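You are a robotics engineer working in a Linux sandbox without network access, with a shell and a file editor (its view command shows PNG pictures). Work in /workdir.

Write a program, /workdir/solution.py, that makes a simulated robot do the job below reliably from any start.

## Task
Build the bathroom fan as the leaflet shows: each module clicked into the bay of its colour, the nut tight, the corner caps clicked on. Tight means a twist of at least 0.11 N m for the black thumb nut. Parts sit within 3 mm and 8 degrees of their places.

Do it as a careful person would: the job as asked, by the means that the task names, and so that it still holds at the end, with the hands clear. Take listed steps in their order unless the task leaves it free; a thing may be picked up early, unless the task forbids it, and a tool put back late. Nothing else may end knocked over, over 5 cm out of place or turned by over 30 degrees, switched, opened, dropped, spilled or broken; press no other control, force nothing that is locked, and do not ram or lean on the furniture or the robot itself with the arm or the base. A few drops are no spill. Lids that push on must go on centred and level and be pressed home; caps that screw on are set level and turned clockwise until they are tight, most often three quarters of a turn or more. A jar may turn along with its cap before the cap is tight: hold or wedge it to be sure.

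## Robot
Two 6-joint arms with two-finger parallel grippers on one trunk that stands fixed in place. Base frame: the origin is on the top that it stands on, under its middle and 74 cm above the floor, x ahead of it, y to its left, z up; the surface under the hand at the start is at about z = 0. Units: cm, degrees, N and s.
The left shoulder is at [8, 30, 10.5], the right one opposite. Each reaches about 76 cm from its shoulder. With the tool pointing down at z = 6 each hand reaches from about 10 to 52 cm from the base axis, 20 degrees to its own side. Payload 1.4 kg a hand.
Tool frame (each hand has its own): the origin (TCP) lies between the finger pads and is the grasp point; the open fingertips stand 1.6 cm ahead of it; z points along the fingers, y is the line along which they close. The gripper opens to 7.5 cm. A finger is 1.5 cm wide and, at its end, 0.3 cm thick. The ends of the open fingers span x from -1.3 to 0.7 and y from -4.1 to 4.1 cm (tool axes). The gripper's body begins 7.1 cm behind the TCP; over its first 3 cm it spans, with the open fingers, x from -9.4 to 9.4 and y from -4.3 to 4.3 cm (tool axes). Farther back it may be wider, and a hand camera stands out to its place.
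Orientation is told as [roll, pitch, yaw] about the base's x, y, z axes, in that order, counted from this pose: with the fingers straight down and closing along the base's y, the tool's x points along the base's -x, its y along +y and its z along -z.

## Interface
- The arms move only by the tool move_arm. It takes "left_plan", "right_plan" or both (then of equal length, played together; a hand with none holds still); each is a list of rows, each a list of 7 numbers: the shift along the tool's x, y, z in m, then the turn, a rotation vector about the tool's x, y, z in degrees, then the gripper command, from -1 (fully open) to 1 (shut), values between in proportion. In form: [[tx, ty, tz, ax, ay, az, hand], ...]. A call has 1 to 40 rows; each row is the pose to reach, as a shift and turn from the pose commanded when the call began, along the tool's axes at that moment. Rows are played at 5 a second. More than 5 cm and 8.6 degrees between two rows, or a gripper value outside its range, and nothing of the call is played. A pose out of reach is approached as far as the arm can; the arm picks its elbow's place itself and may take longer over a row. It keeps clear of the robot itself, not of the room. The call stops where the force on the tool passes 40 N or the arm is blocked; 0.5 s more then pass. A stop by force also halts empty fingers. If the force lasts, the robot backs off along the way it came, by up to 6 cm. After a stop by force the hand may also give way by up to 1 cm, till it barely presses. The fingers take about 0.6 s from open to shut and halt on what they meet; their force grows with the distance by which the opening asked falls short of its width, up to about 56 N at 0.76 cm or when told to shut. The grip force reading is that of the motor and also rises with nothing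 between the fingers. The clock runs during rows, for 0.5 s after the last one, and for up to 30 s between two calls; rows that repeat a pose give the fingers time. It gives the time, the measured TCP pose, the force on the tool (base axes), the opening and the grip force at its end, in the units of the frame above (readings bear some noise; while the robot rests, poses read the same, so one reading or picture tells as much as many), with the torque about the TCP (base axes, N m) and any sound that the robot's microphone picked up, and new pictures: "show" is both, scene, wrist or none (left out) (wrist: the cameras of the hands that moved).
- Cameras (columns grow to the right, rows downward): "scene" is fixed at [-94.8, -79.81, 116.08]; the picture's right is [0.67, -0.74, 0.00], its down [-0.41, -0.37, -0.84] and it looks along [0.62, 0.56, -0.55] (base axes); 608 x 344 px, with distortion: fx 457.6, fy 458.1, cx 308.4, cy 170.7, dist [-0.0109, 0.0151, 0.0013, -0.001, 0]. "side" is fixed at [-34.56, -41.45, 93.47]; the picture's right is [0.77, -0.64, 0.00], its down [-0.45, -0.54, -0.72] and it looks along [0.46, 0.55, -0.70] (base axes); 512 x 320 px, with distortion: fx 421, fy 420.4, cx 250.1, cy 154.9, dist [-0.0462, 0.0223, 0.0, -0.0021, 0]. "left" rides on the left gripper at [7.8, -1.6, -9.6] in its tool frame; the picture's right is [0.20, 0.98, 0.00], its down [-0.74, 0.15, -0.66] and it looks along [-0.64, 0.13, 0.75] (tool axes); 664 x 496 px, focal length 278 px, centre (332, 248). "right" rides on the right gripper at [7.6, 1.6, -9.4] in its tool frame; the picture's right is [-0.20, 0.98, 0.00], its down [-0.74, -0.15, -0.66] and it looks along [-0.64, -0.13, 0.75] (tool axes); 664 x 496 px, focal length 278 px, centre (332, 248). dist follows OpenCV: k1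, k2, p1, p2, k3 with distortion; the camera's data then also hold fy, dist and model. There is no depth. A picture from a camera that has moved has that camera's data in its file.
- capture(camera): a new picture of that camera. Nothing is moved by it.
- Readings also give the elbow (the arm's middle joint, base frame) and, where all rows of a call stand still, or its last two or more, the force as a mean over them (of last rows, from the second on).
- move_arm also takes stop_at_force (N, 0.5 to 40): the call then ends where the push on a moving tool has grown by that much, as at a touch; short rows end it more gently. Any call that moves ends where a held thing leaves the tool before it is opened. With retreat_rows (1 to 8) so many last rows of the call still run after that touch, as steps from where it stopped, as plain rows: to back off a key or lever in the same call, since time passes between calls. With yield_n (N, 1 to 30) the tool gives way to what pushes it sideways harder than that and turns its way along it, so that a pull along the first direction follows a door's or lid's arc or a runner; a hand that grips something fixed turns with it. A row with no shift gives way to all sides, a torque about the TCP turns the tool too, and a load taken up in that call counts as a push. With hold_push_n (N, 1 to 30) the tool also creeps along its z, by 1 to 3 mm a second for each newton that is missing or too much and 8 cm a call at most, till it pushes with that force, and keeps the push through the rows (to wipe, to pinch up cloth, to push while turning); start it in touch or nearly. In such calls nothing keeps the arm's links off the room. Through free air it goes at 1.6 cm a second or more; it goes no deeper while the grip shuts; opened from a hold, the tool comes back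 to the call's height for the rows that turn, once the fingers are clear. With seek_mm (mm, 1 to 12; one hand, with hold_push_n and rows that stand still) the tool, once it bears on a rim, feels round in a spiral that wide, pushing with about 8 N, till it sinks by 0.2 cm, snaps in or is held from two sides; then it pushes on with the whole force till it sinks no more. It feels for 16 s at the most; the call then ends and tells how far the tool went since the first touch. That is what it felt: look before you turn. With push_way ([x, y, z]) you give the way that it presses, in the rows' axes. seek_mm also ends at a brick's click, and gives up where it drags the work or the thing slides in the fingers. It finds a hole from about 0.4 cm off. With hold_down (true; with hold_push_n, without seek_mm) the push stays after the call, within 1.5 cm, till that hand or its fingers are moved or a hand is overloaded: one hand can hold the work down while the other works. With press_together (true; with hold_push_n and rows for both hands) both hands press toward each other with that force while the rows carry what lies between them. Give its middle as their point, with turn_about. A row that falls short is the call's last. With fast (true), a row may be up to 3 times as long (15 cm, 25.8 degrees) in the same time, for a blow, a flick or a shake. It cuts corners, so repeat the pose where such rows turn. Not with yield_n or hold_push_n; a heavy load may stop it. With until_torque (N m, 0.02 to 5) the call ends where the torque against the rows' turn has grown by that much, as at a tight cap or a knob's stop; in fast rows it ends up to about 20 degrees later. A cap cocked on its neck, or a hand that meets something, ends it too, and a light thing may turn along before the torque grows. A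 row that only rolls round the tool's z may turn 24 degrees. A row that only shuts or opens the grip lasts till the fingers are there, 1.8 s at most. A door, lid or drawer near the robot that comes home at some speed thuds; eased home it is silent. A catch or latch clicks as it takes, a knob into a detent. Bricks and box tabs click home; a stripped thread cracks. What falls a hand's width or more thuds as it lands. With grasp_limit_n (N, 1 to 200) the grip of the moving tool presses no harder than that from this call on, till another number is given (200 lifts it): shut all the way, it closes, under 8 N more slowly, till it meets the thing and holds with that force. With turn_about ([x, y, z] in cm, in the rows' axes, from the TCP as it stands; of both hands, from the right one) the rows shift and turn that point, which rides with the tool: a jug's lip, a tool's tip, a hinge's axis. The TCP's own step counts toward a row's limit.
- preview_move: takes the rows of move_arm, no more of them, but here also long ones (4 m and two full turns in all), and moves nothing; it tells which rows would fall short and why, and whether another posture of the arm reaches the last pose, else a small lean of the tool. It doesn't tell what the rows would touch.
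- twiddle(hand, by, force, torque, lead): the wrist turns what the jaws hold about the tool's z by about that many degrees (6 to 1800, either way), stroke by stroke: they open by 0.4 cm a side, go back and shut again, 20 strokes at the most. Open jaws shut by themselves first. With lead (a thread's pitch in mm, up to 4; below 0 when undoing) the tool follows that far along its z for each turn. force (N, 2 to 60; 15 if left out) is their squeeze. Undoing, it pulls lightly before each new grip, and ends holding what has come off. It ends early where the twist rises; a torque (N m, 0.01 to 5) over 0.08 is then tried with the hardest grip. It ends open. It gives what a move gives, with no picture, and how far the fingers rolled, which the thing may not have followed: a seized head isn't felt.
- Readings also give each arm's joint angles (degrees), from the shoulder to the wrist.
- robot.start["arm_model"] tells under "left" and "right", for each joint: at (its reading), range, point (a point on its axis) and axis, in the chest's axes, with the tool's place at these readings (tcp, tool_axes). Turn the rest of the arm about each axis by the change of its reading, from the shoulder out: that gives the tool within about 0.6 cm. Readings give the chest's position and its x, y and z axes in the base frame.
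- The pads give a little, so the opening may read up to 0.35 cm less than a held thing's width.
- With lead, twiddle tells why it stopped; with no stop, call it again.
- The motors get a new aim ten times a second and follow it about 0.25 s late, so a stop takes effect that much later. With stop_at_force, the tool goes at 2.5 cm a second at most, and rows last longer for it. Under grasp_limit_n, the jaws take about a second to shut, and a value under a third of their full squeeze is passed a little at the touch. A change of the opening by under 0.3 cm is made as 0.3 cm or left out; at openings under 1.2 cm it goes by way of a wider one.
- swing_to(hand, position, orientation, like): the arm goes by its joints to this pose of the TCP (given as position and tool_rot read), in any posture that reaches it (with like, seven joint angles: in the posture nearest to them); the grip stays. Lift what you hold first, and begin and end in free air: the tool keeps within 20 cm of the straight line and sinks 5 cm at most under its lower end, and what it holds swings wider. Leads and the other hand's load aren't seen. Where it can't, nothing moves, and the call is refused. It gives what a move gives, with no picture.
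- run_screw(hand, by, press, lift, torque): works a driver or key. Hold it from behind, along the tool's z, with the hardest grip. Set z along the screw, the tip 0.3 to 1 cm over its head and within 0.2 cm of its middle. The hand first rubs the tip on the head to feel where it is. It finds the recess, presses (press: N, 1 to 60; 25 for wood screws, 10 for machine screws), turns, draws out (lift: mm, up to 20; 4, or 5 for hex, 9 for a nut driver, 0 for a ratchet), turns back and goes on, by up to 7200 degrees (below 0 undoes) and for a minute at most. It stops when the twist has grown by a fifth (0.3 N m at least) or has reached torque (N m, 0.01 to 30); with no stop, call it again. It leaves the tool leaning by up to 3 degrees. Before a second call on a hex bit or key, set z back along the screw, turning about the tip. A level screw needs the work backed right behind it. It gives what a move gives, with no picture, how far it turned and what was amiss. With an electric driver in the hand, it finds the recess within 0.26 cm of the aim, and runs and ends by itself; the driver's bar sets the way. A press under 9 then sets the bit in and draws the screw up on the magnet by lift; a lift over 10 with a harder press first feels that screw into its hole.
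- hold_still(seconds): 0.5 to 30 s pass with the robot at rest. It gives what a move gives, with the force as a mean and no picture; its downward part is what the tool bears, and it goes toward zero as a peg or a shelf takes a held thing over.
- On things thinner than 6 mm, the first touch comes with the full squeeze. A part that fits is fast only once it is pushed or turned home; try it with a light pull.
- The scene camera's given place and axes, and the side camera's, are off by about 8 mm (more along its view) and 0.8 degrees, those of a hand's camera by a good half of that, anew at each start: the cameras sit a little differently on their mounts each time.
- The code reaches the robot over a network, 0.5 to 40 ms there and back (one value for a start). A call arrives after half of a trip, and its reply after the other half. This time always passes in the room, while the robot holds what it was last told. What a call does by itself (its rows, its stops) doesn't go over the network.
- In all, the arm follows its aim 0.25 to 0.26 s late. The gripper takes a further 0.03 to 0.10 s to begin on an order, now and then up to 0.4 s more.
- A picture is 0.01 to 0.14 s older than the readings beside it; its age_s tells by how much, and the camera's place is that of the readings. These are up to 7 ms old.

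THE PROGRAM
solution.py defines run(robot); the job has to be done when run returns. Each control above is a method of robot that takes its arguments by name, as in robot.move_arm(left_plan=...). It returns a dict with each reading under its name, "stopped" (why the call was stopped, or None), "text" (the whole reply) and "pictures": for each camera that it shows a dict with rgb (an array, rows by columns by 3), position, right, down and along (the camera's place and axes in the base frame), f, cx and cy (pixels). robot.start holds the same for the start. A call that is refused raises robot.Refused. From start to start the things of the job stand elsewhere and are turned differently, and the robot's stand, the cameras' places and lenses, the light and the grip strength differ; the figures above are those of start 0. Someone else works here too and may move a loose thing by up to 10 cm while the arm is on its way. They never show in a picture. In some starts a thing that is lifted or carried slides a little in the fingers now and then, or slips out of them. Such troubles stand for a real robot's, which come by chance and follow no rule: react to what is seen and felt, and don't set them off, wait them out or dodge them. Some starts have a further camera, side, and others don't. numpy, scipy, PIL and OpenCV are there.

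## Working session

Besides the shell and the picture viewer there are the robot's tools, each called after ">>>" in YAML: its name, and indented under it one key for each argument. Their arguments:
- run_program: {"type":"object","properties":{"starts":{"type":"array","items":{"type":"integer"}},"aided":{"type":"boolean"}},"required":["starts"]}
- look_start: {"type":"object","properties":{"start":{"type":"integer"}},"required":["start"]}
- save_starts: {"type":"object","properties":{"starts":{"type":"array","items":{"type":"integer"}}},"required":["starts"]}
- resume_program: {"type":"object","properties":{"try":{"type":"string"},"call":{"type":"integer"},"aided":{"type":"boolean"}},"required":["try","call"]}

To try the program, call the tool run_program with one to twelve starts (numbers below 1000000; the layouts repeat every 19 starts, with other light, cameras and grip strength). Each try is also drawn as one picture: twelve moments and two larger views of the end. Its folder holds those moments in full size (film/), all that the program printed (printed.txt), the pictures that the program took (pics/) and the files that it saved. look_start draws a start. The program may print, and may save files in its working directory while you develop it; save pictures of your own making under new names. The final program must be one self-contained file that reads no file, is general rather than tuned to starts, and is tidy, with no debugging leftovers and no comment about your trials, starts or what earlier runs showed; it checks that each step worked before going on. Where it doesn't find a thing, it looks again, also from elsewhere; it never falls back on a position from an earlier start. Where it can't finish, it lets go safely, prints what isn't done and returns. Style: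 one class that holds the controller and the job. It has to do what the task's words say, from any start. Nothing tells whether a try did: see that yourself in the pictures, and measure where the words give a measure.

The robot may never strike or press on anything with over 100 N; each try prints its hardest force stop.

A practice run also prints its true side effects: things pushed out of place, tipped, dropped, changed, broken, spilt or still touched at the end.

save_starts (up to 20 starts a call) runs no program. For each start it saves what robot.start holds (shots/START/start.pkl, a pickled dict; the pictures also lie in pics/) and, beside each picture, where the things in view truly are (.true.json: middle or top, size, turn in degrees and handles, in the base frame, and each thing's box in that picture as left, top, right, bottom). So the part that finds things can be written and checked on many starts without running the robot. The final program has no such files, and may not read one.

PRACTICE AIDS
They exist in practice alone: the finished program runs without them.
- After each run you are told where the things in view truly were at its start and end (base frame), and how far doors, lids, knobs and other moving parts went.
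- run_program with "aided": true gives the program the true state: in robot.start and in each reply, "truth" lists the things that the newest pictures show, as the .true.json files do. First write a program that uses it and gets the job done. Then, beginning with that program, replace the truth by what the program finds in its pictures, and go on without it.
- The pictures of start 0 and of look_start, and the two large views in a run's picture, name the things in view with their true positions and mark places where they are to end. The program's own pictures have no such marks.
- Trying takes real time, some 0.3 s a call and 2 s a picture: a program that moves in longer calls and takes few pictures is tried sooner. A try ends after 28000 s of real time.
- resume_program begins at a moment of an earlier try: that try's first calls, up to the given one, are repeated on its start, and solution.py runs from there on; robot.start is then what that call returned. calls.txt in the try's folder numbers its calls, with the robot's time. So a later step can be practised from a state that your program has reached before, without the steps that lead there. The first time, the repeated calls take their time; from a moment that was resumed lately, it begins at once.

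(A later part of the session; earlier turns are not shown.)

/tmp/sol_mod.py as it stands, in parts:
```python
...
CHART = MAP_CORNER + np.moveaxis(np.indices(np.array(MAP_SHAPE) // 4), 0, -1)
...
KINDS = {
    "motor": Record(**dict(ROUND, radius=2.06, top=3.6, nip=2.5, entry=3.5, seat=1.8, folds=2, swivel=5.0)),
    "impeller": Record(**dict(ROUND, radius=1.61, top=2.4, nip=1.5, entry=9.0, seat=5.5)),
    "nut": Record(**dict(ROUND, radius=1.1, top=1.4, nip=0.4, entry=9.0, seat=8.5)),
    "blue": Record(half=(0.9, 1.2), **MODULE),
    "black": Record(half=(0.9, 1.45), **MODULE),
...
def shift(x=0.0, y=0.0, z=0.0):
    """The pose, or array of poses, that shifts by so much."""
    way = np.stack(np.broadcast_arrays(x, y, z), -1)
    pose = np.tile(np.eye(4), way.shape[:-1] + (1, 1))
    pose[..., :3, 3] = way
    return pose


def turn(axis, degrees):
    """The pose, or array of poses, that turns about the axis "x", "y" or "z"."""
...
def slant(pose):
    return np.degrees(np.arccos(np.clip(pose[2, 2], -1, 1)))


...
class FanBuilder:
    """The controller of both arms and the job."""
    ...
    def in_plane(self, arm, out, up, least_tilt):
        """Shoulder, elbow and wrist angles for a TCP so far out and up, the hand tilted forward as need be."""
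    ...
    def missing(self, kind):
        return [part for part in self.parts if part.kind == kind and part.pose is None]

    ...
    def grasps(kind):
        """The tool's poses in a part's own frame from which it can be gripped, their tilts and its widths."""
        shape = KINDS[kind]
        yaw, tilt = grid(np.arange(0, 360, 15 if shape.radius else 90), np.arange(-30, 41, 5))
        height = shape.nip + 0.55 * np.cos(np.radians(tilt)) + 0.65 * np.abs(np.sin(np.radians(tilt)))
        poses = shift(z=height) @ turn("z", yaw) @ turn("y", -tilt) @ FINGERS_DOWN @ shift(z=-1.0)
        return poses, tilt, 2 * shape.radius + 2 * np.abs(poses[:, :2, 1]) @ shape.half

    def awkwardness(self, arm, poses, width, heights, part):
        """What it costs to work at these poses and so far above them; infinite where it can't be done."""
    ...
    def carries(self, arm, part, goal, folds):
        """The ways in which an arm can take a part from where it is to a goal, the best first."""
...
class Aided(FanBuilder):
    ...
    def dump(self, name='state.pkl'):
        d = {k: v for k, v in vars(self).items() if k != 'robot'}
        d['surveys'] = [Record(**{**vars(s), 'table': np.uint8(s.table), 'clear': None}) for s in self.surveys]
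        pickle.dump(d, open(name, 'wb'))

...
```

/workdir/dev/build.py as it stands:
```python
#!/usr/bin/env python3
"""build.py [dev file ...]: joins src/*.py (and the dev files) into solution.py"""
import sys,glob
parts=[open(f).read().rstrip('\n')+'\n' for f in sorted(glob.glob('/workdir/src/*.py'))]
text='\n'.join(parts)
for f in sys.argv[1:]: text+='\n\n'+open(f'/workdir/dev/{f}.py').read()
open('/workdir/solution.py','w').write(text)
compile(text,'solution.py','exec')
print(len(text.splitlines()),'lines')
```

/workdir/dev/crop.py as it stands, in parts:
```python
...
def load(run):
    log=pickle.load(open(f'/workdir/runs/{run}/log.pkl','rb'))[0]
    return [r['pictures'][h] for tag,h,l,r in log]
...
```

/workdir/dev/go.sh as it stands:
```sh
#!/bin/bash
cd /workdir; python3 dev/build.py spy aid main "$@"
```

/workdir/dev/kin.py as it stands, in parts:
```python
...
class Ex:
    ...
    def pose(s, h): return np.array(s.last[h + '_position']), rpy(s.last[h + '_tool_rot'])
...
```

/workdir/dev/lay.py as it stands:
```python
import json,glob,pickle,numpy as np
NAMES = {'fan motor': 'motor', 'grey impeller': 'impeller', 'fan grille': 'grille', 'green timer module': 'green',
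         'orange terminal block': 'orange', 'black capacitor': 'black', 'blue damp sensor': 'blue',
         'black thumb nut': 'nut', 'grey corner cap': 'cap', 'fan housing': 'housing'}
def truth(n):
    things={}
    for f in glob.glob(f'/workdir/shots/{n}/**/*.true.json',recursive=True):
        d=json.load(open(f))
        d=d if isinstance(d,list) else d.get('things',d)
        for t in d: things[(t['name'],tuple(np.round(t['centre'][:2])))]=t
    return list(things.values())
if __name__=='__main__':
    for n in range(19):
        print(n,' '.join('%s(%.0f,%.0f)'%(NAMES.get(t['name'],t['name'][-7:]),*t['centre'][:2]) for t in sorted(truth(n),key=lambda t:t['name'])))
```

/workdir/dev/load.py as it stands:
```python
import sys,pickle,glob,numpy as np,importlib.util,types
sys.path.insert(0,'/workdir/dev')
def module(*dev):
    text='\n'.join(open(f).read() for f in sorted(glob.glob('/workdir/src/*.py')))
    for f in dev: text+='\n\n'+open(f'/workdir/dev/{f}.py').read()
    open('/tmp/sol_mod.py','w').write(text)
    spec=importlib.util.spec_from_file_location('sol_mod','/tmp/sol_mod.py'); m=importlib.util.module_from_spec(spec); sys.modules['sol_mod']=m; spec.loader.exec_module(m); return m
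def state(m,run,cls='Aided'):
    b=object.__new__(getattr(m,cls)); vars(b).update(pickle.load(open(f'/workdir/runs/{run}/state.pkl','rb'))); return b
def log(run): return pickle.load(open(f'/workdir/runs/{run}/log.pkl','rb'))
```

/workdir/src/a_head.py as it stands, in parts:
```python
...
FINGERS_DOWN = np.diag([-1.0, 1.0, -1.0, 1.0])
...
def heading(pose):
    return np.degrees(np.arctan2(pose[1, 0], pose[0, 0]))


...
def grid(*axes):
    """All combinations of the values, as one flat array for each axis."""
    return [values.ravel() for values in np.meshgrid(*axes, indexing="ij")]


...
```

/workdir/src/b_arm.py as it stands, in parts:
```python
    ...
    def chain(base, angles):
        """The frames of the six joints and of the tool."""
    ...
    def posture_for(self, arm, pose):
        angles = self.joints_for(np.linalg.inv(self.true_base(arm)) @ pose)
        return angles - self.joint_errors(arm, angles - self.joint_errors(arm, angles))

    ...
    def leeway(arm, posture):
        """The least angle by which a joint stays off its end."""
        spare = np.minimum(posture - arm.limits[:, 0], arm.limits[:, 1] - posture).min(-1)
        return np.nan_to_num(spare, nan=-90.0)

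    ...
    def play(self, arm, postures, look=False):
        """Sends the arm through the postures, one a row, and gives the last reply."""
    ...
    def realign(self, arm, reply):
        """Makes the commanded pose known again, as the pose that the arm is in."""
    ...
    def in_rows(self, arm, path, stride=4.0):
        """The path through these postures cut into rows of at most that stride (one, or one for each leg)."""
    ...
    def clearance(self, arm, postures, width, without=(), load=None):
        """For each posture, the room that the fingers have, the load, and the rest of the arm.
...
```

```bash
cd /workdir && cat > dev/feas.py <<'EOF'
import sys,pickle; sys.path.insert(0,'/workdir/dev')
from load import *
from lay import truth,NAMES
m=module(); 
from sol_mod import *
np.set_printoptions(precision=1,suppress=True,linewidth=200)
def setup(n):
    robot=Record(start=pickle.load(open(f'/workdir/shots/{n}/start.pkl','rb')))
    b=FanBuilder(robot)
    b.margins=[np.full(CHART.shape[:2],30.,np.float32)]*4
    T=truth(n)
    for t in T:
        k=NAMES.get(t['name']); pose=shift(*t['centre'][:2])@turn('z',t['yaw'])
        if k=='housing': b.housing.pose=pose
        elif k: b.missing(k)[0].pose=pose
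    for arm in b.arms:
        arm.posture=arm.command=np.r_[arm.home[0]+arm.side*60,b.in_plane(arm,23.,31.,0.),0,0]
    return b
if __name__=='__main__':
  for n in map(int,sys.argv[1:]) if sys.argv[1:] else range(19):
    b=setup(n); out=[]
    for p in b.parts:
        seat=b.housing.pose@p.seat
        if p.pose is not None:
            fitters=[a for a in b.arms if np.linalg.norm((seat-a.base)[:2,3])<54]
            ways=sorted((w for a in fitters for w in b.carries(a,p,seat,KINDS[p.kind].folds)),key=lambda w:w.cost)
            s='%s:'%p.kind[:3]
            if ways:
                w=ways[0]; s+='%s%.0f/t%.0f'%(w.arm.name[0],w.cost,180-slant(w.grasp))
            if not ways or ways[0].cost>7:
                poses,tilts,widths=b.grasps(p.kind)
                s+='<<(%.0f,%.0f)'%tuple(p.pose[:2,3])+' '.join('%s%.0f'%(a.name[0],(b.awkwardness(a,p.pose@poses,widths+1.4,[1.5],p)+np.abs(tilts)/6).min()) for a in b.arms)+'>>'
            out.append(s)
        p.pose,p.fitted=seat,True
    print(n,' '.join(out),flush=True)
EOF
time python3 dev/feas.py
```

```text
0 mot:l2/t10 imp:l0/t0 nut:l0/t0 blu:l1/t0 bla:l1/t0 ora:l1/t0 gre:l1/t0 gri:l0/t0 cap:l3/t5 cap:l3/t0 cap:l3/t0 cap:l4/t5
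1 mot:l3/t10 imp:l0/t0 nut:l0/t0 blu:r13/t25<<(0,20)linf r12>> bla:l1/t0 ora:l1/t0 gre:l1/t0 gri:l0/t0 cap:l3/t5 cap:l3/t0 cap:l3/t0 cap:l3/t0
2 mot:l2/t10 imp:l0/t0 nut:l0/t0 blu:l2/t10 bla:l0/t0 ora:l2/t0 gre:l1/t0 gri:l0/t0 cap:l4/t5 cap:l5/t15 cap:<<(12,26)linf rinf>> cap:l3/t0
3 imp:l0/t0 nut:l0/t0 blu:l0/t0 bla:l2/t0 ora:l1/t0 gre:l2/t0 gri:l0/t0 cap:l6/t20 cap:l5/t15 cap:l4/t0 cap:l3/t0
4 mot:l2/t10 imp:l0/t0 nut:l1/t0 blu:l1/t0 bla:l0/t0 ora:l1/t0 gre:l8/t5<<(13,22)l8 rinf>> gri:l0/t0 cap:l4/t5 cap:l5/t5 cap:l3/t0 cap:l3/t0
5 mot:l2/t10 imp:l4/t25 nut:l1/t5 blu:l1/t0 bla:l8/t10<<(48,5)l3 rinf>> ora:r5/t20 gre:r2/t5 gri:r5/t25 cap:l4/t10 cap:r6/t15 cap:l5/t10 cap:l7/t25
6 mot:l3/t15 imp:l0/t0 nut:l0/t0 blu:l1/t5 bla:l0/t0 ora:l2/t0 gre:l1/t0 gri:l0/t0 cap:l3/t5 cap:l3/t0 cap:l3/t0 cap:l3/t0
7 mot:l2/t10 imp:l0/t0 nut:l0/t0 blu:l1/t0 bla:l0/t0 ora:l1/t0 gre:l1/t0 gri:l0/t0 cap:l4/t5 cap:l4/t0 cap:l3/t0 cap:l3/t0
8 mot:l2/t10 imp:l0/t0 nut:l0/t0 blu:l1/t0 bla:l1/t5 ora:l1/t0 gre:l2/t0 gri:l0/t0 cap:l3/t5 cap:l4/t10 cap:l3/t0 cap:l3/t0
9 mot:r2/t10 imp:r5/t30 nut:r7/t30 blu:r3/t0 bla:r4/t15 ora:r1/t0 gre:r2/t0 gri:r0/t0 cap:r4/t5 cap:r3/t0 cap:r4/t10 cap:r3/t0
10 mot:l2/t10 imp:l0/t0 nut:l0/t0 blu:l1/t0 bla:l0/t0 ora:l1/t0 gre:l2/t0 gri:l0/t0 cap:l3/t5 cap:l3/t5 cap:l5/t20 cap:l4/t0
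11 mot:l2/t10 imp:l2/t10 nut:l1/t5 blu:r2/t5 bla:r5/t20 ora:l2/t0 gre:l7/t35 gri:r5/t30 cap:l6/t15 cap:l4/t10 cap:r4/t5 cap:r5/t15
12 mot:l2/t10 imp:l0/t0 nut:l0/t0 blu:l0/t0 bla:l1/t0 ora:l1/t0 gre:l1/t0 gri:l0/t0 cap:l4/t5 cap:l3/t0 cap:l3/t0 cap:l3/t0
13 mot:l2/t10 imp:l0/t0 nut:l0/t0 blu:l0/t0 bla:l1/t0 ora:l2/t5 gre:l1/t0 gri:l0/t0 cap:l4/t5 cap:r6/t25 cap:l3/t0 cap:l3/t0
14 mot:l2/t10 imp:l0/t0 nut:l0/t0 blu:l0/t0 bla:l0/t0 ora:l2/t5 gre:l1/t0 gri:l0/t0 cap:l8/t5<<(14,19)l2 r7>> cap:l3/t0 cap:l3/t0 cap:l3/t0
15 mot:l2/t10 imp:l0/t0 nut:l0/t0 blu:l1/t0 bla:l6/t10 ora:l5/t20 gre:l1/t0 gri:l0/t0 cap:<<(16,24)linf rinf>> cap:l3/t0 cap:l5/t15 cap:l3/t0
16 mot:l2/t10 imp:l0/t0 nut:l0/t0 blu:l1/t0 ora:l1/t0 gre:l2/t5 gri:l0/t0 cap:l3/t5 cap:l3/t0 cap:l3/t0 cap:l4/t0
17 mot:l2/t10 imp:l0/t0 nut:l1/t5 blu:l1/t0 bla:<<(12,23)linf r19>> ora:l1/t0 gre:l1/t0 gri:l0/t0 cap:l4/t5 cap:l3/t0 cap:l3/t0 cap:l3/t0
18 mot:l2/t10 imp:l0/t0 nut:l0/t0 blu:l1/t0 bla:l2/t0 ora:l1/t0 gre:l1/t0 gri:l0/t0 cap:l4/t0 cap:l3/t0 cap:l3/t0 cap:l5/t15
real	0m35.728s
user	0m34.402s
sys	0m0.838s
```

>>> look_start:
  start: 15

```text
clock: 0.0
left_position: [39.58, 29.48, 12.26]
left_tool_rot: [-0.5, 1.2, 0.0]
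left_force: [0.7, -0.1, -0.1]
left_ft_torque: [-0.02, 0.02, 0.02]
left_width: 7.5
left_grip_force: 0.1
left_joint angles: [0.6, 25.4, 0.0, 74.2, 81.6, 89.5, 0.6]
left_elbow: [19.28, 29.91, 34.31]
right_position: [38.83, -22.27, 13.02]
right_tool_rot: [-0.5, -0.5, 0.0]
right_force: [0.7, -0.2, 0.5]
right_ft_torque: [-0.01, 0.01, -0.02]
right_width: 7.5
right_grip_force: 0.1
right_joint angles: [12.0, 24.0, 0.0, 74.2, 81.4, 90.6, 12.0]
right_elbow: [18.39, -27.3, 34.61]
chest position: [-0.01, -0.01, 10.49]
chest axes: [[1.0, 0.0, 0.0], [0.0, 1.0, 0.0], [0.0, 0.0, 1.0]]
head pan, tilt: [30.4, 57.1]
pictures: runs/025_start15/pics/000_scene.png, runs/025_start15/pics/000_right.png, runs/025_start15/pics/000_left.png
```

```bash
cd /workdir && grep -A16 -E "== start (2|15|17) " layouts.txt | grep -E "start|12\.|16\.|15\.[5-9]" | cut -c1-120; ls pics pics/* | head; cat dev/v4.py dev/v5.py dev/mont.py dev/crop.py
```

```text
== start 2 L [39.58, 29.57, 11.95] [-0.4, 1.3, 0.1] R [38.79, -22.12, 12.55] [-0.3, 0.9, 0.2] chest [-0.01, 0.01, 10.51]
     fan motor [15.8, 53.5, 3.6] [4.9, 4.2, 7.2] -52.0 0 
     fan grille [31.7, 46.1, 1.9] [16.0, 16.0, 3.8] -92.0 0 
     green timer module [12.1, 13.5, 0.9] [4.2, 1.8, 1.7] -39.0 0 
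     grey corner cap [12.3, 26.0, 0.7] [1.6, 1.6, 1.4] -25.0 0 
     fan housing [26.5, 25.0, 5.9] [16.0, 16.0, 9.8] -90.0 0 
== start 15 L [39.58, 29.48, 12.26] [-0.5, 1.2, 0.0] R [38.83, -22.27, 13.02] [-0.5, -0.5, 0.0] chest [-0.01, -0.01, 10.
     fan motor [16.0, 47.2, 3.6] [4.9, 4.2, 7.2] 169.0 0 
     fan grille [33.9, 47.7, 1.9] [16.0, 16.0, 3.8] -64.0 0 
     grey corner cap [15.9, 24.5, 0.7] [1.6, 1.6, 1.4] 177.0 0 
     fan housing [26.5, 25.0, 5.9] [16.0, 16.0, 9.8] -90.0 0 
== start 17 L [39.61, 29.56, 12.23] [-0.3, 1.2, 0.2] R [38.86, -22.08, 12.84] [-0.2, 0.1, 0.2] chest [-0.01, -0.0, 10.52
     fan grille [27.0, 48.5, 1.9] [16.0, 16.0, 3.8] -89.0 0 
     green timer module [19.7, -12.7, 0.9] [4.2, 1.8, 1.7] -13.0 0 
     orange terminal block [15.5, 4.8, 0.9] [3.2, 1.8, 1.7] 5.0 0 
     black capacitor [11.6, 23.3, 0.9] [1.8, 2.9, 1.7] 16.0 0 
     black thumb nut [25.1, -12.7, 0.7] [2.2, 2.2, 1.4] 14.0 0 
     fan housing [26.5, 25.0, 5.9] [16.0, 16.0, 9.8] -90.0 0 
pics:
from v1 import *
def ready(b,v):
    v.rgb=cv2.imdecode(v.png,1).astype(np.float32); v.image=b.vivid(v.rgb); return b.placed(v)
def around(b,v,size=330,gamma=0.6,pts=None,half=3.0):
    px=b.pixels(v,carried(v.tool,np.array([[0,0,1.5]])))[0]; h=half*v.f/14; k=size/2/h
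    M=np.array([[-k,0,size/2+k*px[0]],[0,-k,size/2+k*px[1]]])
    im=cv2.warpAffine((255*(v.rgb[...,::-1]/255.)**gamma).astype(np.uint8),M,(size,size),flags=cv2.INTER_CUBIC)
    if pts is not None:
        for p in b.pixels(v,pts)@M[:,:2].T+M[:,2]: cv2.circle(im,tuple(np.round(p*8).astype(int)),6,(0,0,255),-1,cv2.LINE_AA,3)
    cv2.putText(im,str(v.n),(3,14),0,0.5,(0,0,255),1)
    return im
if __name__=='__main__':
    b=state(m,sys.argv[1]); lo,hi=map(int,sys.argv[2:4]); ims=[]
    for v in b.kept:
        if lo<=v.n<=hi:
            ready(b,v); pts=None
            if v.load:
                pose=v.tool@v.load.pose
                e,_=b.visible_edges(v,v.load.part,pose,b.screens(v,v.load.part)); pts=carried(pose,e[:,:3])
            ims.append(around(b,v,pts=pts,half=float(sys.argv[4]) if len(sys.argv)>4 else 3.0))
    mont(ims[:12],'/workdir/viz/m.png',4)
from v1 import *
def chartpic(b,scale=5):
    im=np.zeros(b.table.shape+(3,),np.uint8); im[b.table]=(90,140,90)
    for k,c in zip(range(4),((60,60,60),(120,90,60),(60,60,180),(0,0,255))): im[b.margins[k]<0]=c
    return cv2.resize(im,None,fx=scale,fy=scale,interpolation=cv2.INTER_NEAREST)
def px(p,scale=5): return tuple(int(x) for x in ((np.array(p[:2])-MAP_CORNER+0.5)*scale)[::-1])
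def draw_truth(im,truth):
    for t in truth:
        c=carried(shift(*t['centre'][:2])@turn('z',t['yaw']),np.c_[CORNERS*np.array(t['size'][:2])/2,np.zeros(4)])
        cv2.polylines(im,[np.array([px(p) for p in c])],True,(255,255,255),1)
if __name__=='__main__':
    run,n=sys.argv[1],int(sys.argv[2])
    b=state(m,run); L=log(run)
    print([getattr(s,'n',None) for s in b.surveys])
    S=b.surveys; ims=[]
    for n in map(int,sys.argv[2:]):
        b.surveys=[Record(**{**vars(s),'table':np.float32(s.table)}) for s in S if getattr(s,'n',0)<n]; b.chart()
        im=chartpic(b); draw_truth(im,L[0][2]['truth'])
        for arm in b.arms:
            p=b.joints_for(np.linalg.inv(arm.base)@b.read_pose(arm,L[n][2])); T=b.tool(arm,p)
            f=FINGER_BALLS+[0,3.75,0,0]; balls=np.vstack([f,f*[1,-1,1,1],b.hand_balls(arm)])
            for c,r in zip(carried(T,balls[:,:3]),balls[:,3]): cv2.circle(im,px(c),int(r*5)+1,(0,255,255) if c[2]-r<17 else (255,0,255),1)
            print(n,arm.name,vars(b.clearance(arm,p[None],7.5)))
        ims.append(im[::-1,::-1])
    mont(ims,'/workdir/viz/m.png',1)
import sys,cv2,numpy as np
def mont(files,out,cols=3,scale=1.0,rot=False,crop=None):
    ims=[]
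    for f in files:
        im=cv2.imread(f) if isinstance(f,str) else f
        if crop: im=im[crop[1]:crop[3],crop[0]:crop[2]]
        if rot: im=im[::-1,::-1]
        im=cv2.resize(im,None,fx=scale,fy=scale,interpolation=cv2.INTER_CUBIC if scale>1 else cv2.INTER_AREA).copy()
        if isinstance(f,str): cv2.putText(im,f.split('/')[-1][:-4],(3,14),0,0.5,(0,0,255),1)
        ims.append(im)
    H=max(i.shape[0] for i in ims);W=max(i.shape[1] for i in ims)
    ims=[cv2.copyMakeBorder(i,0,H-i.shape[0],0,W-i.shape[1],0) for i in ims]
    while len(ims)%cols: ims.append(ims[0]*0)
    cv2.imwrite(out,np.vstack([np.hstack(ims[i:i+cols]) for i in range(0,len(ims),cols)]))
if __name__=='__main__':
    import argparse
    a=argparse.ArgumentParser(); a.add_argument('f',nargs='+'); a.add_argument('-o',default='/workdir/viz/m.png'); a.add_argument('-c',type=int,default=3); a.add_argument('-s',type=float,default=1); a.add_argument('-r',action='store_true'); a.add_argument('--crop',type=int,nargs=4)
    a=a.parse_args(); mont(a.f,a.o,a.c,a.s,a.r,a.crop)
import sys; sys.path.insert(0,'/workdir/dev')
from mont import mont
import pickle,cv2,numpy as np
def load(run):
    log=pickle.load(open(f'/workdir/runs/{run}/log.pkl','rb'))[0]
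    return [r['pictures'][h] for tag,h,l,r in log]
def crop(im,cx,cy,w,sc,gamma=1.0,label=''):
    """cx,cy in the picture turned upright"""
    im=im[::-1,::-1,::-1]
    im=cv2.copyMakeBorder(im,200,200,200,200,0)
    c=im[cy-w+200:cy+w+200,cx-w+200:cx+w+200]
    c=cv2.resize(c,None,fx=sc,fy=sc,interpolation=cv2.INTER_CUBIC)
    c=(255*(c/255.)**gamma).astype(np.uint8).copy()
    cv2.putText(c,label,(3,14),0,0.5,(0,0,255),1)
    return cls: cannot access 'pics/*': No such file or directory
```

```bash
cd /workdir && python3 dev/mont.py runs/025_start15/pics/000_scene.png shots/2/pics/000_scene.png -c 1 -s 2.0; ls runs/021_start0 runs/021_start0/film | head -40
```

```text
runs/021_start0:
calls.txt
dev.txt
film
film.png
log.pkl
pics
printed.txt
solution.py
state.pkl

runs/021_start0/film:
00_0s.png
01_33s.png
02_84s.png
03_120s.png
04_195s.png
05_270s.png
06_419s.png
07_577s.png
08_712s.png
09_837s.png
10_1034s.png
11_1198s.png
```

View /workdir/viz/m.png

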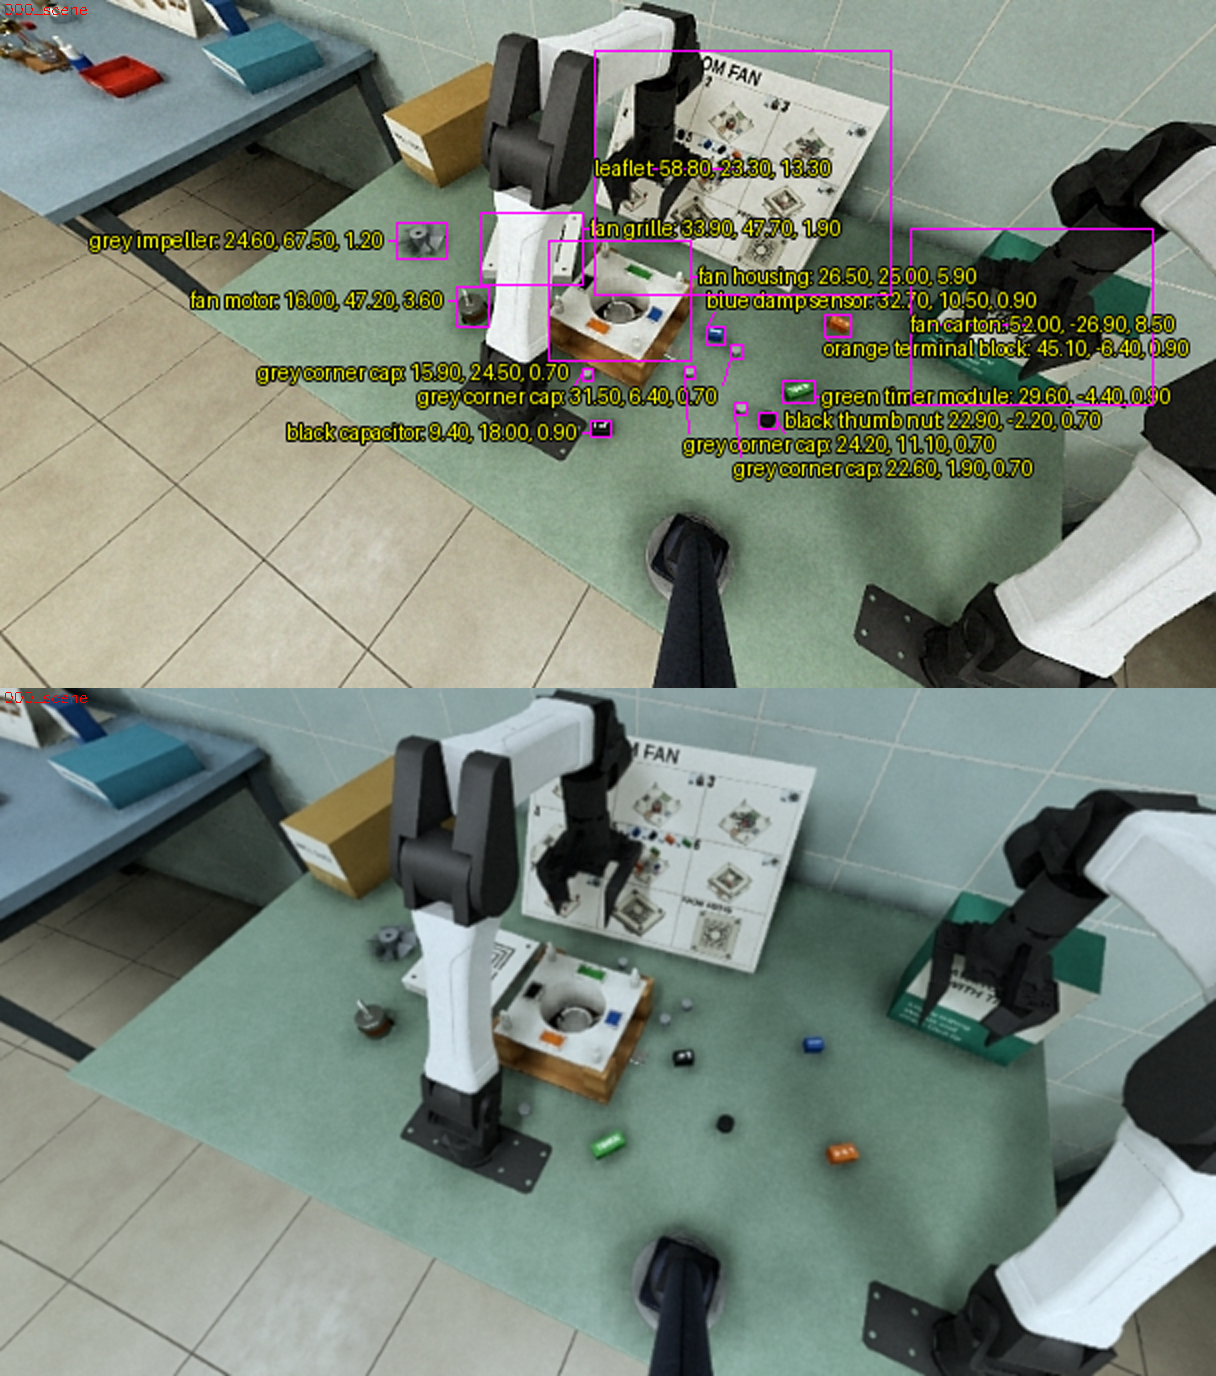

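```bash
cd /workdir && cat > dev/feas2.py <<'EOF'
from feas import *
def wide(kind,nip=None):
    shape=KINDS[kind]
    yaw,tilt,lean=grid(np.arange(0,360,10 if shape.radius else 90),np.arange(-35,51,5),np.arange(-30,31,5))
    height=(nip or shape.nip)+0.55*np.cos(np.radians(tilt))+0.65*np.abs(np.sin(np.radians(tilt)))
    poses=shift(z=height)@turn('z',yaw)@turn('x',lean)@turn('y',-tilt)@FINGERS_DOWN@shift(z=-1.0)
    w=2*shape.radius+2*np.abs(turn('z',yaw)[:,:2,1])@shape.half
    return poses,yaw,tilt,lean,w
for n,kind,xy in ((1,'blue',(0,20)),(2,'cap',(12,26)),(4,'green',(13,22)),(15,'cap',(16,24)),(17,'black',(12,23))):
    b=setup(n); p=min((p for p in b.parts if p.pose is not None),key=lambda p:np.linalg.norm(p.pose[:2,3]-xy))
    poses,yaw,tilt,lean,w=wide(kind)
    for arm in b.arms:
        P=b.posture_for(arm,p.pose@poses); lw=b.leeway(arm,P); ok=np.flatnonzero(lw>2.5)
        fing=np.zeros(len(ok)); body=fing.copy()
        for ww in np.unique(w.round(2)):
            s=np.abs(w[ok]-ww)<0.02
            if s.any():
                r=b.clearance(arm,P[ok[s]],ww+1.0,[p]); fing[s]=r.fingers; body[s]=r.body
        sc=np.minimum(fing+0.3,body)
        for L in (0,10,20,30):
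            s=np.flatnonzero(np.abs(lean[ok])<=L)
            if len(s):
                k=s[np.argmax(sc[s])]; j=ok[k]
                print(n,kind,arm.name,'L',L,'yaw %.0f tilt %d lean %d leeway %.0f fingers %.1f body %.1f'%((heading(p.pose)+yaw[j]+180)%360-180,tilt[j],lean[j],lw[j],fing[k],body[k]),P[j])
EOF
cd dev; time python3 feas2.py
```

```text
1 blue left L 0 yaw 140 tilt -25 lean 0 leeway 5 fingers -0.1 body 1.3 [-167.6  -15.   150.4   60.4   19.6  -49.7]
1 blue left L 10 yaw -130 tilt -25 lean 10 leeway 22 fingers 1.4 body 1.3 [-129.8    7.8  131.2   66.3    9.1    4.1]
1 blue left L 20 yaw -130 tilt -25 lean 20 leeway 21 fingers 1.4 body 2.2 [-135.7    9.7  131.1   67.1   15.5   14. ]
1 blue left L 30 yaw -130 tilt -25 lean 20 leeway 21 fingers 1.4 body 2.2 [-135.7    9.7  131.1   67.1   15.5   14. ]
1 blue right L 0 yaw 50 tilt 25 lean 0 leeway 36 fingers 0.3 body 0.4 [ 99.4  43.9  66.9  52.3 -18.7 -46.6]
1 blue right L 10 yaw 50 tilt 30 lean 10 leeway 56 fingers 1.1 body 1.0 [ 98.3  33.5  86.8  32.1 -15.9 -47.1]
1 blue right L 20 yaw 50 tilt 35 lean 20 leeway 69 fingers 1.0 body 1.4 [ 97.3  26.5 102.5  13.3 -13.4 -49.1]
1 blue right L 30 yaw 50 tilt 35 lean 20 leeway 69 fingers 1.0 body 1.4 [ 97.3  26.5 102.5  13.3 -13.4 -49.1]
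2 cap left L 0 yaw -95 tilt -35 lean 0 leeway 22 fingers -0.4 body -0.6 [-73.9   4.9 142.7  65.6  11.9 -17.6]
2 cap left L 10 yaw -105 tilt -25 lean -10 leeway 22 fingers 0.0 body 0.4 [-70.   -5.  145.4  65.6   6.5 -35.7]
2 cap left L 20 yaw -105 tilt -25 lean -10 leeway 22 fingers 0.0 body 0.4 [-70.   -5.  145.4  65.6   6.5 -35.7]
2 cap left L 30 yaw -155 tilt 5 lean -30 leeway 14 fingers 0.2 body 0.7 [-60.6  -9.1 145.6  73.8  -2.8 -93.8]
2 cap right L 0 yaw 85 tilt 50 lean 0 leeway 81 fingers -0.8 body -0.4 [83.2 35.7 94.4 -0.2  1.3  1.1]
2 cap right L 10 yaw 75 tilt 45 lean 10 leeway 80 fingers 0.1 body 0.2 [ 82.   37.6  88.7   7.9   2.  -12. ]
2 cap right L 20 yaw 65 tilt 45 lean 15 leeway 81 fingers 0.3 body 0.6 [ 82.5  36.7  91.2   5.2  -2.2 -22.8]
2 cap right L 30 yaw 65 tilt 45 lean 15 leeway 81 fingers 0.3 body 0.6 [ 82.5  36.7  91.2   5.2  -2.2 -22.8]
4 green left L 0 yaw 39 tilt 30 lean 0 leeway 3 fingers 0.6 body 1.0 [-73.2 -27.8 149.1  71.   27.6 115.3]
4 green left L 10 yaw -141 tilt 0 lean -10 leeway 24 fingers 0.7 body 1.0 [-66.6 -20.8 146.   64.4  -2.7 -74.6]
4 green left L 20 yaw -141 tilt -15 lean -20 leeway 20 fingers 0.7 body 1.5 [-77.7  -3.  139.8  67.6   4.7 -64.9]
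4 green left L 30 yaw -141 tilt -15 lean -30 leeway 16 fingers 1.0 body 1.3 [-74.6   6.5 134.7  72.    2.5 -69.7]
4 green right L 0 yaw 39 tilt 50 lean 0 leeway 51 fingers -0.1 body 0.2 [ 91.1  35.1  91.5  17.2 -37.2 -39.6]
4 green right L 10 yaw 39 tilt 40 lean 10 leeway 66 fingers 0.7 body 1.4 [ 86.1  33.3  91.   20.3 -22.4 -43.6]
4 green right L 20 yaw 39 tilt 40 lean 10 leeway 66 fingers 0.7 body 1.4 [ 86.1  33.3  91.   20.3 -22.4 -43.6]
4 green right L 30 yaw 39 tilt 40 lean 10 leeway 66 fingers 0.7 body 1.4 [ 86.1  33.3  91.   20.3 -22.4 -43.6]
15 cap left L 0 yaw -123 tilt -30 lean 0 leeway 27 fingers -0.1 body 0.1 [-79.4  -5.5 147.7  60.5  20.2 -39.6]
15 cap left L 10 yaw -153 tilt -10 lean -10 leeway 23 fingers -0.1 body 0.3 [-68.  -26.2 152.1  64.9   9.1 -85. ]
15 cap left L 20 yaw -163 tilt -10 lean -20 leeway 21 fingers 0.2 body 0.4 [-71.1 -17.2 149.6  67.2  10.7 -91.8]
15 cap left L 30 yaw -163 tilt -10 lean -25 leeway 20 fingers 0.2 body 0.4 [-71.2 -10.8 147.3  68.3  10.7 -91.6]
15 cap right L 0 yaw 47 tilt 45 lean 0 leeway 62 fingers -0.4 body 0.3 [ 85.8  40.8  81.   20.2 -26.3 -29.6]
15 cap right L 10 yaw 57 tilt 45 lean -5 leeway 65 fingers -0.2 body 0.3 [ 85.6  40.   83.   17.  -23.1 -18. ]
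15 cap right L 20 yaw -163 tilt -10 lean -20 leeway 7 fingers 0.2 body 0.4 [ 84.5  42.8  75.7  39.4  -1.8 111.1]
15 cap right L 30 yaw -163 tilt -10 lean -25 leeway 7 fingers 0.2 body 0.4 [ 83.9  39.3  83.5  30.4   0.2 110.8]
17 black left L 0 yaw -74 tilt -20 lean 0 leeway 24 fingers 0.1 body -1.0 [-63.   -5.4 140.9  64.2   3.8 -10.4]
17 black left L 10 yaw -164 tilt 15 lean -10 leeway 9 fingers -0.5 body -0.1 [ -54.9  -28.4  148.8   74.   -10.9 -109.1]
17 black left L 20 yaw -164 tilt 15 lean -15 leeway 11 fingers 0.2 body 0.6 [ -57.1  -22.2  146.7   74.1  -10.1 -106.5]
17 black left L 30 yaw 16 tilt 30 lean 25 leeway 14 fingers 0.6 body 1.2 [-79.5 -11.  144.4  74.3  27.6  95.6]
17 black right L 0 yaw 106 tilt 40 lean 0 leeway 67 fingers -0.0 body 0.3 [80.3 36.9 84.8 21.2 16.2 20.2]
17 black right L 10 yaw 106 tilt 45 lean -10 leeway 78 fingers 0.3 body 1.0 [82.7 31.7 97.4  5.8  9.6 23.5]
17 black right L 20 yaw 106 tilt 45 lean -10 leeway 78 fingers 0.3 body 1.0 [82.7 31.7 97.4  5.8  9.6 23.5]
17 black right L 30 yaw 16 tilt 30 lean 25 leeway 47 fingers 0.6 body 1.2 [ 86.4  35.   88.6  23.3 -20.4 -71.1]
real	0m4.861s
user	0m4.116s
sys	0m0.861s
```

```bash
cd /workdir/dev && sed -e 's/    poses,yaw,tilt,lean,w=wide(kind)/    poses,yaw,tilt,lean,w=wide(kind)\n    for q in b.parts:\n        if q.kind==kind: break\n        q.pose,q.fitted=b.housing.pose@q.seat,True/' -e 's/(0,10,20,30)/(10,20)/' feas2.py > feas3.py && python3 feas3.py; cd ..; grep -n "pick\|STUCK\|Setback" runs/022_start2/dev.txt | tail -20
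```

```text
1 blue left L 10 yaw -130 tilt -25 lean 10 leeway 22 fingers 1.4 body 1.3 [-129.8    7.8  131.2   66.3    9.1    4.1]
1 blue left L 20 yaw -130 tilt -25 lean 20 leeway 21 fingers 1.4 body 2.2 [-135.7    9.7  131.1   67.1   15.5   14. ]
1 blue right L 10 yaw 50 tilt 30 lean 10 leeway 56 fingers 1.1 body 1.0 [ 98.3  33.5  86.8  32.1 -15.9 -47.1]
1 blue right L 20 yaw 50 tilt 35 lean 20 leeway 69 fingers 1.0 body 1.4 [ 97.3  26.5 102.5  13.3 -13.4 -49.1]
2 cap left L 10 yaw -105 tilt -25 lean -10 leeway 22 fingers 0.0 body 0.4 [-70.   -5.  145.4  65.6   6.5 -35.7]
2 cap left L 20 yaw -105 tilt -25 lean -10 leeway 22 fingers 0.0 body 0.4 [-70.   -5.  145.4  65.6   6.5 -35.7]
2 cap right L 10 yaw 75 tilt 45 lean 10 leeway 80 fingers 0.1 body 0.2 [ 82.   37.6  88.7   7.9   2.  -12. ]
2 cap right L 20 yaw 65 tilt 45 lean 15 leeway 81 fingers 0.1 body 0.2 [ 82.5  36.7  91.2   5.2  -2.2 -22.8]
4 green left L 10 yaw -141 tilt 0 lean -10 leeway 24 fingers 0.7 body 1.0 [-66.6 -20.8 146.   64.4  -2.7 -74.6]
4 green left L 20 yaw -141 tilt -15 lean -20 leeway 20 fingers 0.7 body 1.5 [-77.7  -3.  139.8  67.6   4.7 -64.9]
4 green right L 10 yaw 39 tilt 40 lean 10 leeway 66 fingers 0.7 body 1.4 [ 86.1  33.3  91.   20.3 -22.4 -43.6]
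4 green right L 20 yaw 39 tilt 40 lean 10 leeway 66 fingers 0.7 body 1.4 [ 86.1  33.3  91.   20.3 -22.4 -43.6]
15 cap left L 10 yaw -153 tilt -10 lean -10 leeway 23 fingers -0.1 body 0.3 [-68.  -26.2 152.1  64.9   9.1 -85. ]
15 cap left L 20 yaw -163 tilt -10 lean -20 leeway 21 fingers 0.2 body 0.4 [-71.1 -17.2 149.6  67.2  10.7 -91.8]
15 cap right L 10 yaw 57 tilt 45 lean -5 leeway 65 fingers -0.2 body 0.3 [ 85.6  40.   83.   17.  -23.1 -18. ]
15 cap right L 20 yaw -163 tilt -10 lean -20 leeway 7 fingers 0.2 body 0.1 [ 84.5  42.8  75.7  39.4  -1.8 111.1]
17 black left L 10 yaw -164 tilt 15 lean -10 leeway 9 fingers -0.5 body -0.1 [ -54.9  -28.4  148.8   74.   -10.9 -109.1]
17 black left L 20 yaw -164 tilt 15 lean -15 leeway 11 fingers 0.2 body 0.6 [ -57.1  -22.2  146.7   74.1  -10.1 -106.5]
17 black right L 10 yaw 106 tilt 45 lean -10 leeway 78 fingers 0.3 body 1.0 [82.7 31.7 97.4  5.8  9.6 23.5]
17 black right L 20 yaw 106 tilt 45 lean -10 leeway 78 fingers 0.3 body 1.0 [82.7 31.7 97.4  5.8  9.6 23.5]
611:#631 ===== pick cap left cost 14.2 tilt 10 w 1.6 t=1113 [12.84 25.86] -> [33.8 31.3  9.8]
612:#632 ===== pick cap left cost 9.8 tilt 10 w 1.6 t=1113 [12.84 25.86] -> [ 6. 57.  0.]
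613:#633 ===== pick cap left cost 9.9 tilt 10 w 1.6 t=1113 [12.84 25.86] -> [ 6. 57.  0.]
614:#634 ===== pick cap left cost 10.8 tilt 10 w 1.6 t=1113 [12.84 25.86] -> [ 6. 57.  0.]
615:#635 ===== pick cap left cost 9.7 tilt 10 w 1.6 t=1113 [12.84 25.86] -> [27. 45.  0.]
616:#636 ===== pick cap left cost 10.0 tilt 10 w 1.6 t=1113 [12.84 25.86] -> [27. 45.  0.]
617:#637 ===== pick cap left cost 10.1 tilt 10 w 1.6 t=1113 [12.84 25.86] -> [27. 45.  0.]
618:#638 ===== pick cap left cost 9.7 tilt 10 w 1.6 t=1113 [12.84 25.86] -> [33. 42.  0.]
619:#639 ===== pick cap left cost 10.1 tilt 10 w 1.6 t=1113 [12.84 25.86] -> [33. 42.  0.]
620:#640 ===== pick cap left cost 10.5 tilt 10 w 1.6 t=1113 [12.84 25.86] -> [33. 42.  0.]
621:#641 ===== pick cap left cost 9.8 tilt 10 w 1.6 t=1113 [12.84 25.86] -> [ 3. 54.  0.]
622:#642 ===== pick cap left cost 10.9 tilt 10 w 1.6 t=1113 [12.84 25.86] -> [ 3. 54.  0.]
623:#643 ===== pick cap left cost 11.3 tilt 10 w 1.6 t=1113 [12.84 25.86] -> [ 3. 54.  0.]
624:#644 ===== pick cap left cost 9.7 tilt 10 w 1.6 t=1113 [12.84 25.86] -> [ 9. 60.  0.]
625:#645 ===== pick cap left cost 9.9 tilt 10 w 1.6 t=1113 [12.84 25.86] -> [ 9. 60.  0.]
626:#646 ===== pick cap left cost 10.1 tilt 10 w 1.6 t=1113 [12.84 25.86] -> [ 9. 60.  0.]
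627:#647 ===== pick cap left cost 9.6 tilt 10 w 1.6 t=1113 [12.84 25.86] -> [33. 45.  0.]
628:#648 ===== pick cap left cost 10.0 tilt 10 w 1.6 t=1113 [12.84 25.86] -> [33. 45.  0.]
629:#649 ===== pick cap left cost 10.5 tilt 10 w 1.6 t=1113 [12.84 25.86] -> [33. 45.  0.]
630:STUCK no arm can get the cap part to its place
```

```bash
cd /workdir && cat dev/ex13.py; python3 - <<'EOF'
import pickle
L=pickle.load(open('/workdir/runs/024_start0/log.pkl','rb'))
seen=set()
for n,kw,r in L:
    if n=='preview_move':
        t=r if isinstance(r,str) else r['text']
        k=''.join(c for c in t if not c.isdigit())[:200]
        if k not in seen: seen.add(k); print(t[:420].replace('\n',' | '),'\n')
        if len(seen)>6: break
EOF
```

```text
import re
def main(b, spy):
    L, R = b.arms
    for arm in b.arms:
        b.realign(arm, spy.start)
    for arm in b.arms:
        p = np.r_[arm.home, b.in_plane(arm, 23.0, 31.0, 0.0), 0, 0]
        b.play(arm, b.in_rows(arm, [arm.command, p], 2.0) + [p])
    p = np.r_[-20, b.in_plane(L, 25.0, 14.0, 0.0), 0, 0]
    b.play(L, b.in_rows(L, [L.command, p], 2.0) + [p])
    rng = np.random.default_rng(1); out = []; arm = L
    while len(out) < 520:
        mode = ('base', 'mast', 'other')[(len(out) > 260) + (len(out) > 400)]
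        roll, tilt, z = rng.uniform(-112, 112), rng.uniform(-25, 30), rng.choice([rng.uniform(1, 5), rng.uniform(5, 22)], p=[0.7, 0.3])
        if mode == 'base':
            bearing = np.full(28, rng.uniform(-120, 90)); r = np.linspace(20, 3.8, 28)
        elif mode == 'mast':
            bearing = np.linspace(-55, -105, 28); r = np.full(28, rng.uniform(14, 42))
        else:
            bearing = np.linspace(-40, -85, 28); r = np.full(28, rng.uniform(42, 60)); tilt = rng.uniform(15, 50); roll *= 0.4
        poses = L.base @ turn('z', bearing) @ shift(r, 0, z - L.base[2, 3]) @ turn('z', roll) @ turn('y', -tilt) @ FINGERS_DOWN
        P = b.joints_for(np.linalg.inv(L.base) @ poses)
        P = P[np.cumprod(b.leeway(L, P) > 2.5) > 0]
        if len(P) < 8: continue
        P = np.vstack([np.linspace(L.command, P[0], 13)[1:-1], P])
        rows = np.linalg.inv(b.chain(arm.base, arm.command)[-1]) @ b.chain(arm.base, P)[-1]
        spins = Rotation.from_matrix(rows[:, :3, :3]).as_rotvec(degrees=True)
        if np.linalg.norm(spins, axis=1).max() > 170: continue
        try:
            text = spy.robot.preview_move(left_plan=np.c_[rows[:, :3, 3] / 100, spins, np.full(len(rows), arm.grip)].tolist())['text']
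        except spy.Refused as e:
            text = 'REFUSED'
        out.append((mode, P, text))
    pickle.dump(out, open('probe.pkl', 'wb'))
    print('ok')
```

```bash
cd /workdir && python3 - <<'EOF'
import pickle,collections,re
O=pickle.load(open('/workdir/runs/024_start0/probe.pkl','rb'))
c=collections.Counter(re.sub(r'[\d.]+','N',t)[:260] for m,P,t in O)
for k,v in c.most_common(8): print(v,k.replace('\n',' | '))
EOF
cat > dev/mk14.py <<'EOF'
from feas2_lib import *
out=[]
for n,kind,xy in CASES:
    b=setup(n); p=min((p for p in b.parts if p.pose is not None),key=lambda p:np.linalg.norm(p.pose[:2,3]-xy))
    poses,yaw,tilt,lean,w=wide(kind)
    for arm in b.arms:
        P=b.posture_for(arm,p.pose@poses); lw=b.leeway(arm,P); ok=np.flatnonzero((lw>2.5)&(np.abs(lean)<=20))
        sc=np.zeros(len(ok))
        for ww in np.unique(w.round(2)):
            s=np.abs(w[ok]-ww)<0.02
            if s.any():
                r=b.clearance(arm,P[ok[s]],ww+1.0,[p]); sc[s]=np.minimum(r.fingers+0.3,r.body)
        for k in np.argsort(-sc)[:45]:
            j=ok[k]
            out.append((n,arm.name,(heading(p.pose)+yaw[j]+180)%360-180,tilt[j],lean[j],w[j],sc[k],P[j].round(2).tolist(),b.posture_for(arm,shift(z=4)@p.pose@poses[j]).round(2).tolist()))
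open('/workdir/dev/ex14.py','w').write('nan=float("nan")\nCANDS='+repr([tuple(x.item() if hasattr(x,"item") else x for x in o) for o in out])+'''
def main(b, spy):
    out=[]
    for arm in b.arms: b.realign(arm, spy.start)
    for arm in b.arms:
        p = np.r_[arm.home[0], b.in_plane(arm, 23.0, 31.0, 0.0), 0, 0]
        b.play(arm, b.in_rows(arm, [arm.command, p], 2.0) + [p])
    def park(arm):
        p = np.r_[arm.home[0]+arm.side*60, b.in_plane(arm, 23.0, 31.0, 0.0), 0, 0]
        b.play(arm, b.in_rows(arm, [arm.command, p], 3.0) + [p])
    for arm in b.arms: park(arm)
    for arm in b.arms:
        p = np.r_[-60*arm.side, b.in_plane(arm, 26.0, 22.0, 0.0), 0, 0]
        b.play(arm, b.in_rows(arm, [arm.command, p], 3.0) + [p])
        for c in CANDS:
            if c[1]!=arm.name: continue
            P=np.array(c[7]); H=np.array(c[8]); H=P if np.isnan(H).any() else H
            path=np.vstack([np.linspace(arm.command,H,14)[1:],np.linspace(H,P,9)[1:]])
            rows = np.linalg.inv(b.chain(arm.base, arm.command)[-1]) @ b.chain(arm.base, path)[-1]
            spins = Rotation.from_matrix(rows[:, :3, :3]).as_rotvec(degrees=True)
            try: text = spy.robot.preview_move(**{arm.name+'_plan':np.c_[rows[:, :3, 3] / 100, spins, np.full(len(rows), 1-2*(c[5]+1)/7.5)].tolist()})['text']
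            except spy.Refused as e: text='REFUSED '+str(e)
            out.append((c,text))
        park(arm)
    pickle.dump(out, open('probe.pkl', 'wb'))
    print('ok')
''')
EOF
cd dev; python3 - <<'EOF'
s=open('feas2.py').read()
s=s[:s.index('for n,kind,xy')]+"CASES=((1,'blue',(0,20)),(2,'cap',(12,26)),(4,'green',(13,22)),(15,'cap',(16,24)),(17,'black',(12,23)))\n"
open('feas2_lib.py','w').write(s)
EOF
python3 mk14.py && ./go.sh ex14
```

```text
83 every row is in reach
35 left hand would fall short: row N, N, N, N, N, N, N, N, N, N, N, N, N, N (row N: the arm would meet the robot's body; short by N cm and N degrees; no clear posture reaches the last pose from here)
26 left hand would fall short: row N, N, N, N, N, N, N, N, N, N, N, N, N (row N: the arm would meet the robot's body; short by N cm and N degrees; no clear posture reaches the last pose from here)
24 left hand would fall short: row N, N, N, N, N, N, N, N, N, N, N, N, N, N, N, N (row N: the arm would meet the robot's body; short by N cm and N degrees; no clear posture reaches the last pose from here)
24 left hand would fall short: row N, N, N, N, N, N, N, N, N, N, N, N (row N: the arm would meet the robot's body; short by N cm and N degrees; no clear posture reaches the last pose from here)
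21 left hand would fall short: row N, N, N, N, N, N, N, N, N, N, N, N, N, N, N (row N: the arm would meet the robot's body; short by N cm and N degrees; no clear posture reaches the last pose from here)
20 left hand would fall short: row N, N, N, N, N, N, N, N, N, N, N, N, N, N, N, N, N (row N: the arm would meet the robot's body; short by N cm and N degrees; no clear posture reaches the last pose from here)
17 left hand would fall short: row N, N, N, N, N, N, N, N, N (row N: the arm would meet the robot's body; short by N cm and N degrees; no clear posture reaches the last pose from here)
1893 lines
```

>>> run_program:
  starts: [0]
  aided: true

```text
start 0: the program ran to its end; ended at 56 s after 464 calls; force stops 0; side effects: none; picture: runs/026_start0/film.png
truly, at the start (base frame, cm): fan motor middle [15.5, 42.9, 3.6], turned 175.0 degrees; grey impeller middle [20.5, 63.3, 1.2], turned 104.0 degrees; fan grille middle [32.7, 47.2, 1.9], turned -83.0 degrees; green timer module middle [18.1, -9.2, 0.9], turned -92.0 degrees; orange terminal block middle [30.6, 6.7, 0.9], turned 16.0 degrees; black capacitor middle [11.6, 6.5, 0.9], turned -110.0 degrees; blue damp sensor middle [29.2, -12.7, 0.9], turned -71.0 degrees; black thumb nut middle [7.8, 16.1, 0.7], turned 176.0 degrees; grey corner cap middle [18.1, 6.4, 0.7], turned -106.0 degrees; grey corner cap middle [26.0, 1.7, 0.7], turned 71.0 degrees; grey corner cap middle [30.5, 2.7, 0.7], turned -82.0 degrees; grey corner cap middle [28.5, 11.9, 0.7], turned 161.0 degrees; fan carton middle [52.0, -27.0, 8.5], turned -99.0 degrees; fan housing middle [26.5, 25.0, 5.9], turned -90.0 degrees; leaflet middle [57.6, 18.7, 13.3], turned -103.0 degrees
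truly, at the end (base frame, cm): grey impeller middle [20.5, 63.3, 1.2], turned 104.0 degrees; fan grille middle [32.7, 47.2, 1.9], turned -83.0 degrees; green timer module middle [18.1, -9.2, 0.9], turned -92.0 degrees; orange terminal block middle [30.6, 6.7, 0.9], turned 16.0 degrees; black capacitor middle [11.6, 6.5, 0.9], turned -110.0 degrees; blue damp sensor middle [29.2, -12.7, 0.9], turned -71.0 degrees; black thumb nut middle [7.8, 16.1, 0.7], turned 176.0 degrees; grey corner cap middle [18.1, 6.4, 0.7], turned -106.0 degrees; grey corner cap middle [26.0, 1.7, 0.7], turned 71.0 degrees; grey corner cap middle [30.5, 2.7, 0.7], turned -82.0 degrees; grey corner cap middle [28.5, 11.9, 0.7], turned 161.0 degrees; fan housing middle [26.5, 25.0, 5.9], turned -90.0 degrees; fan carton middle [52.0, -27.0, 8.5], turned -99.0 degrees
ok
```

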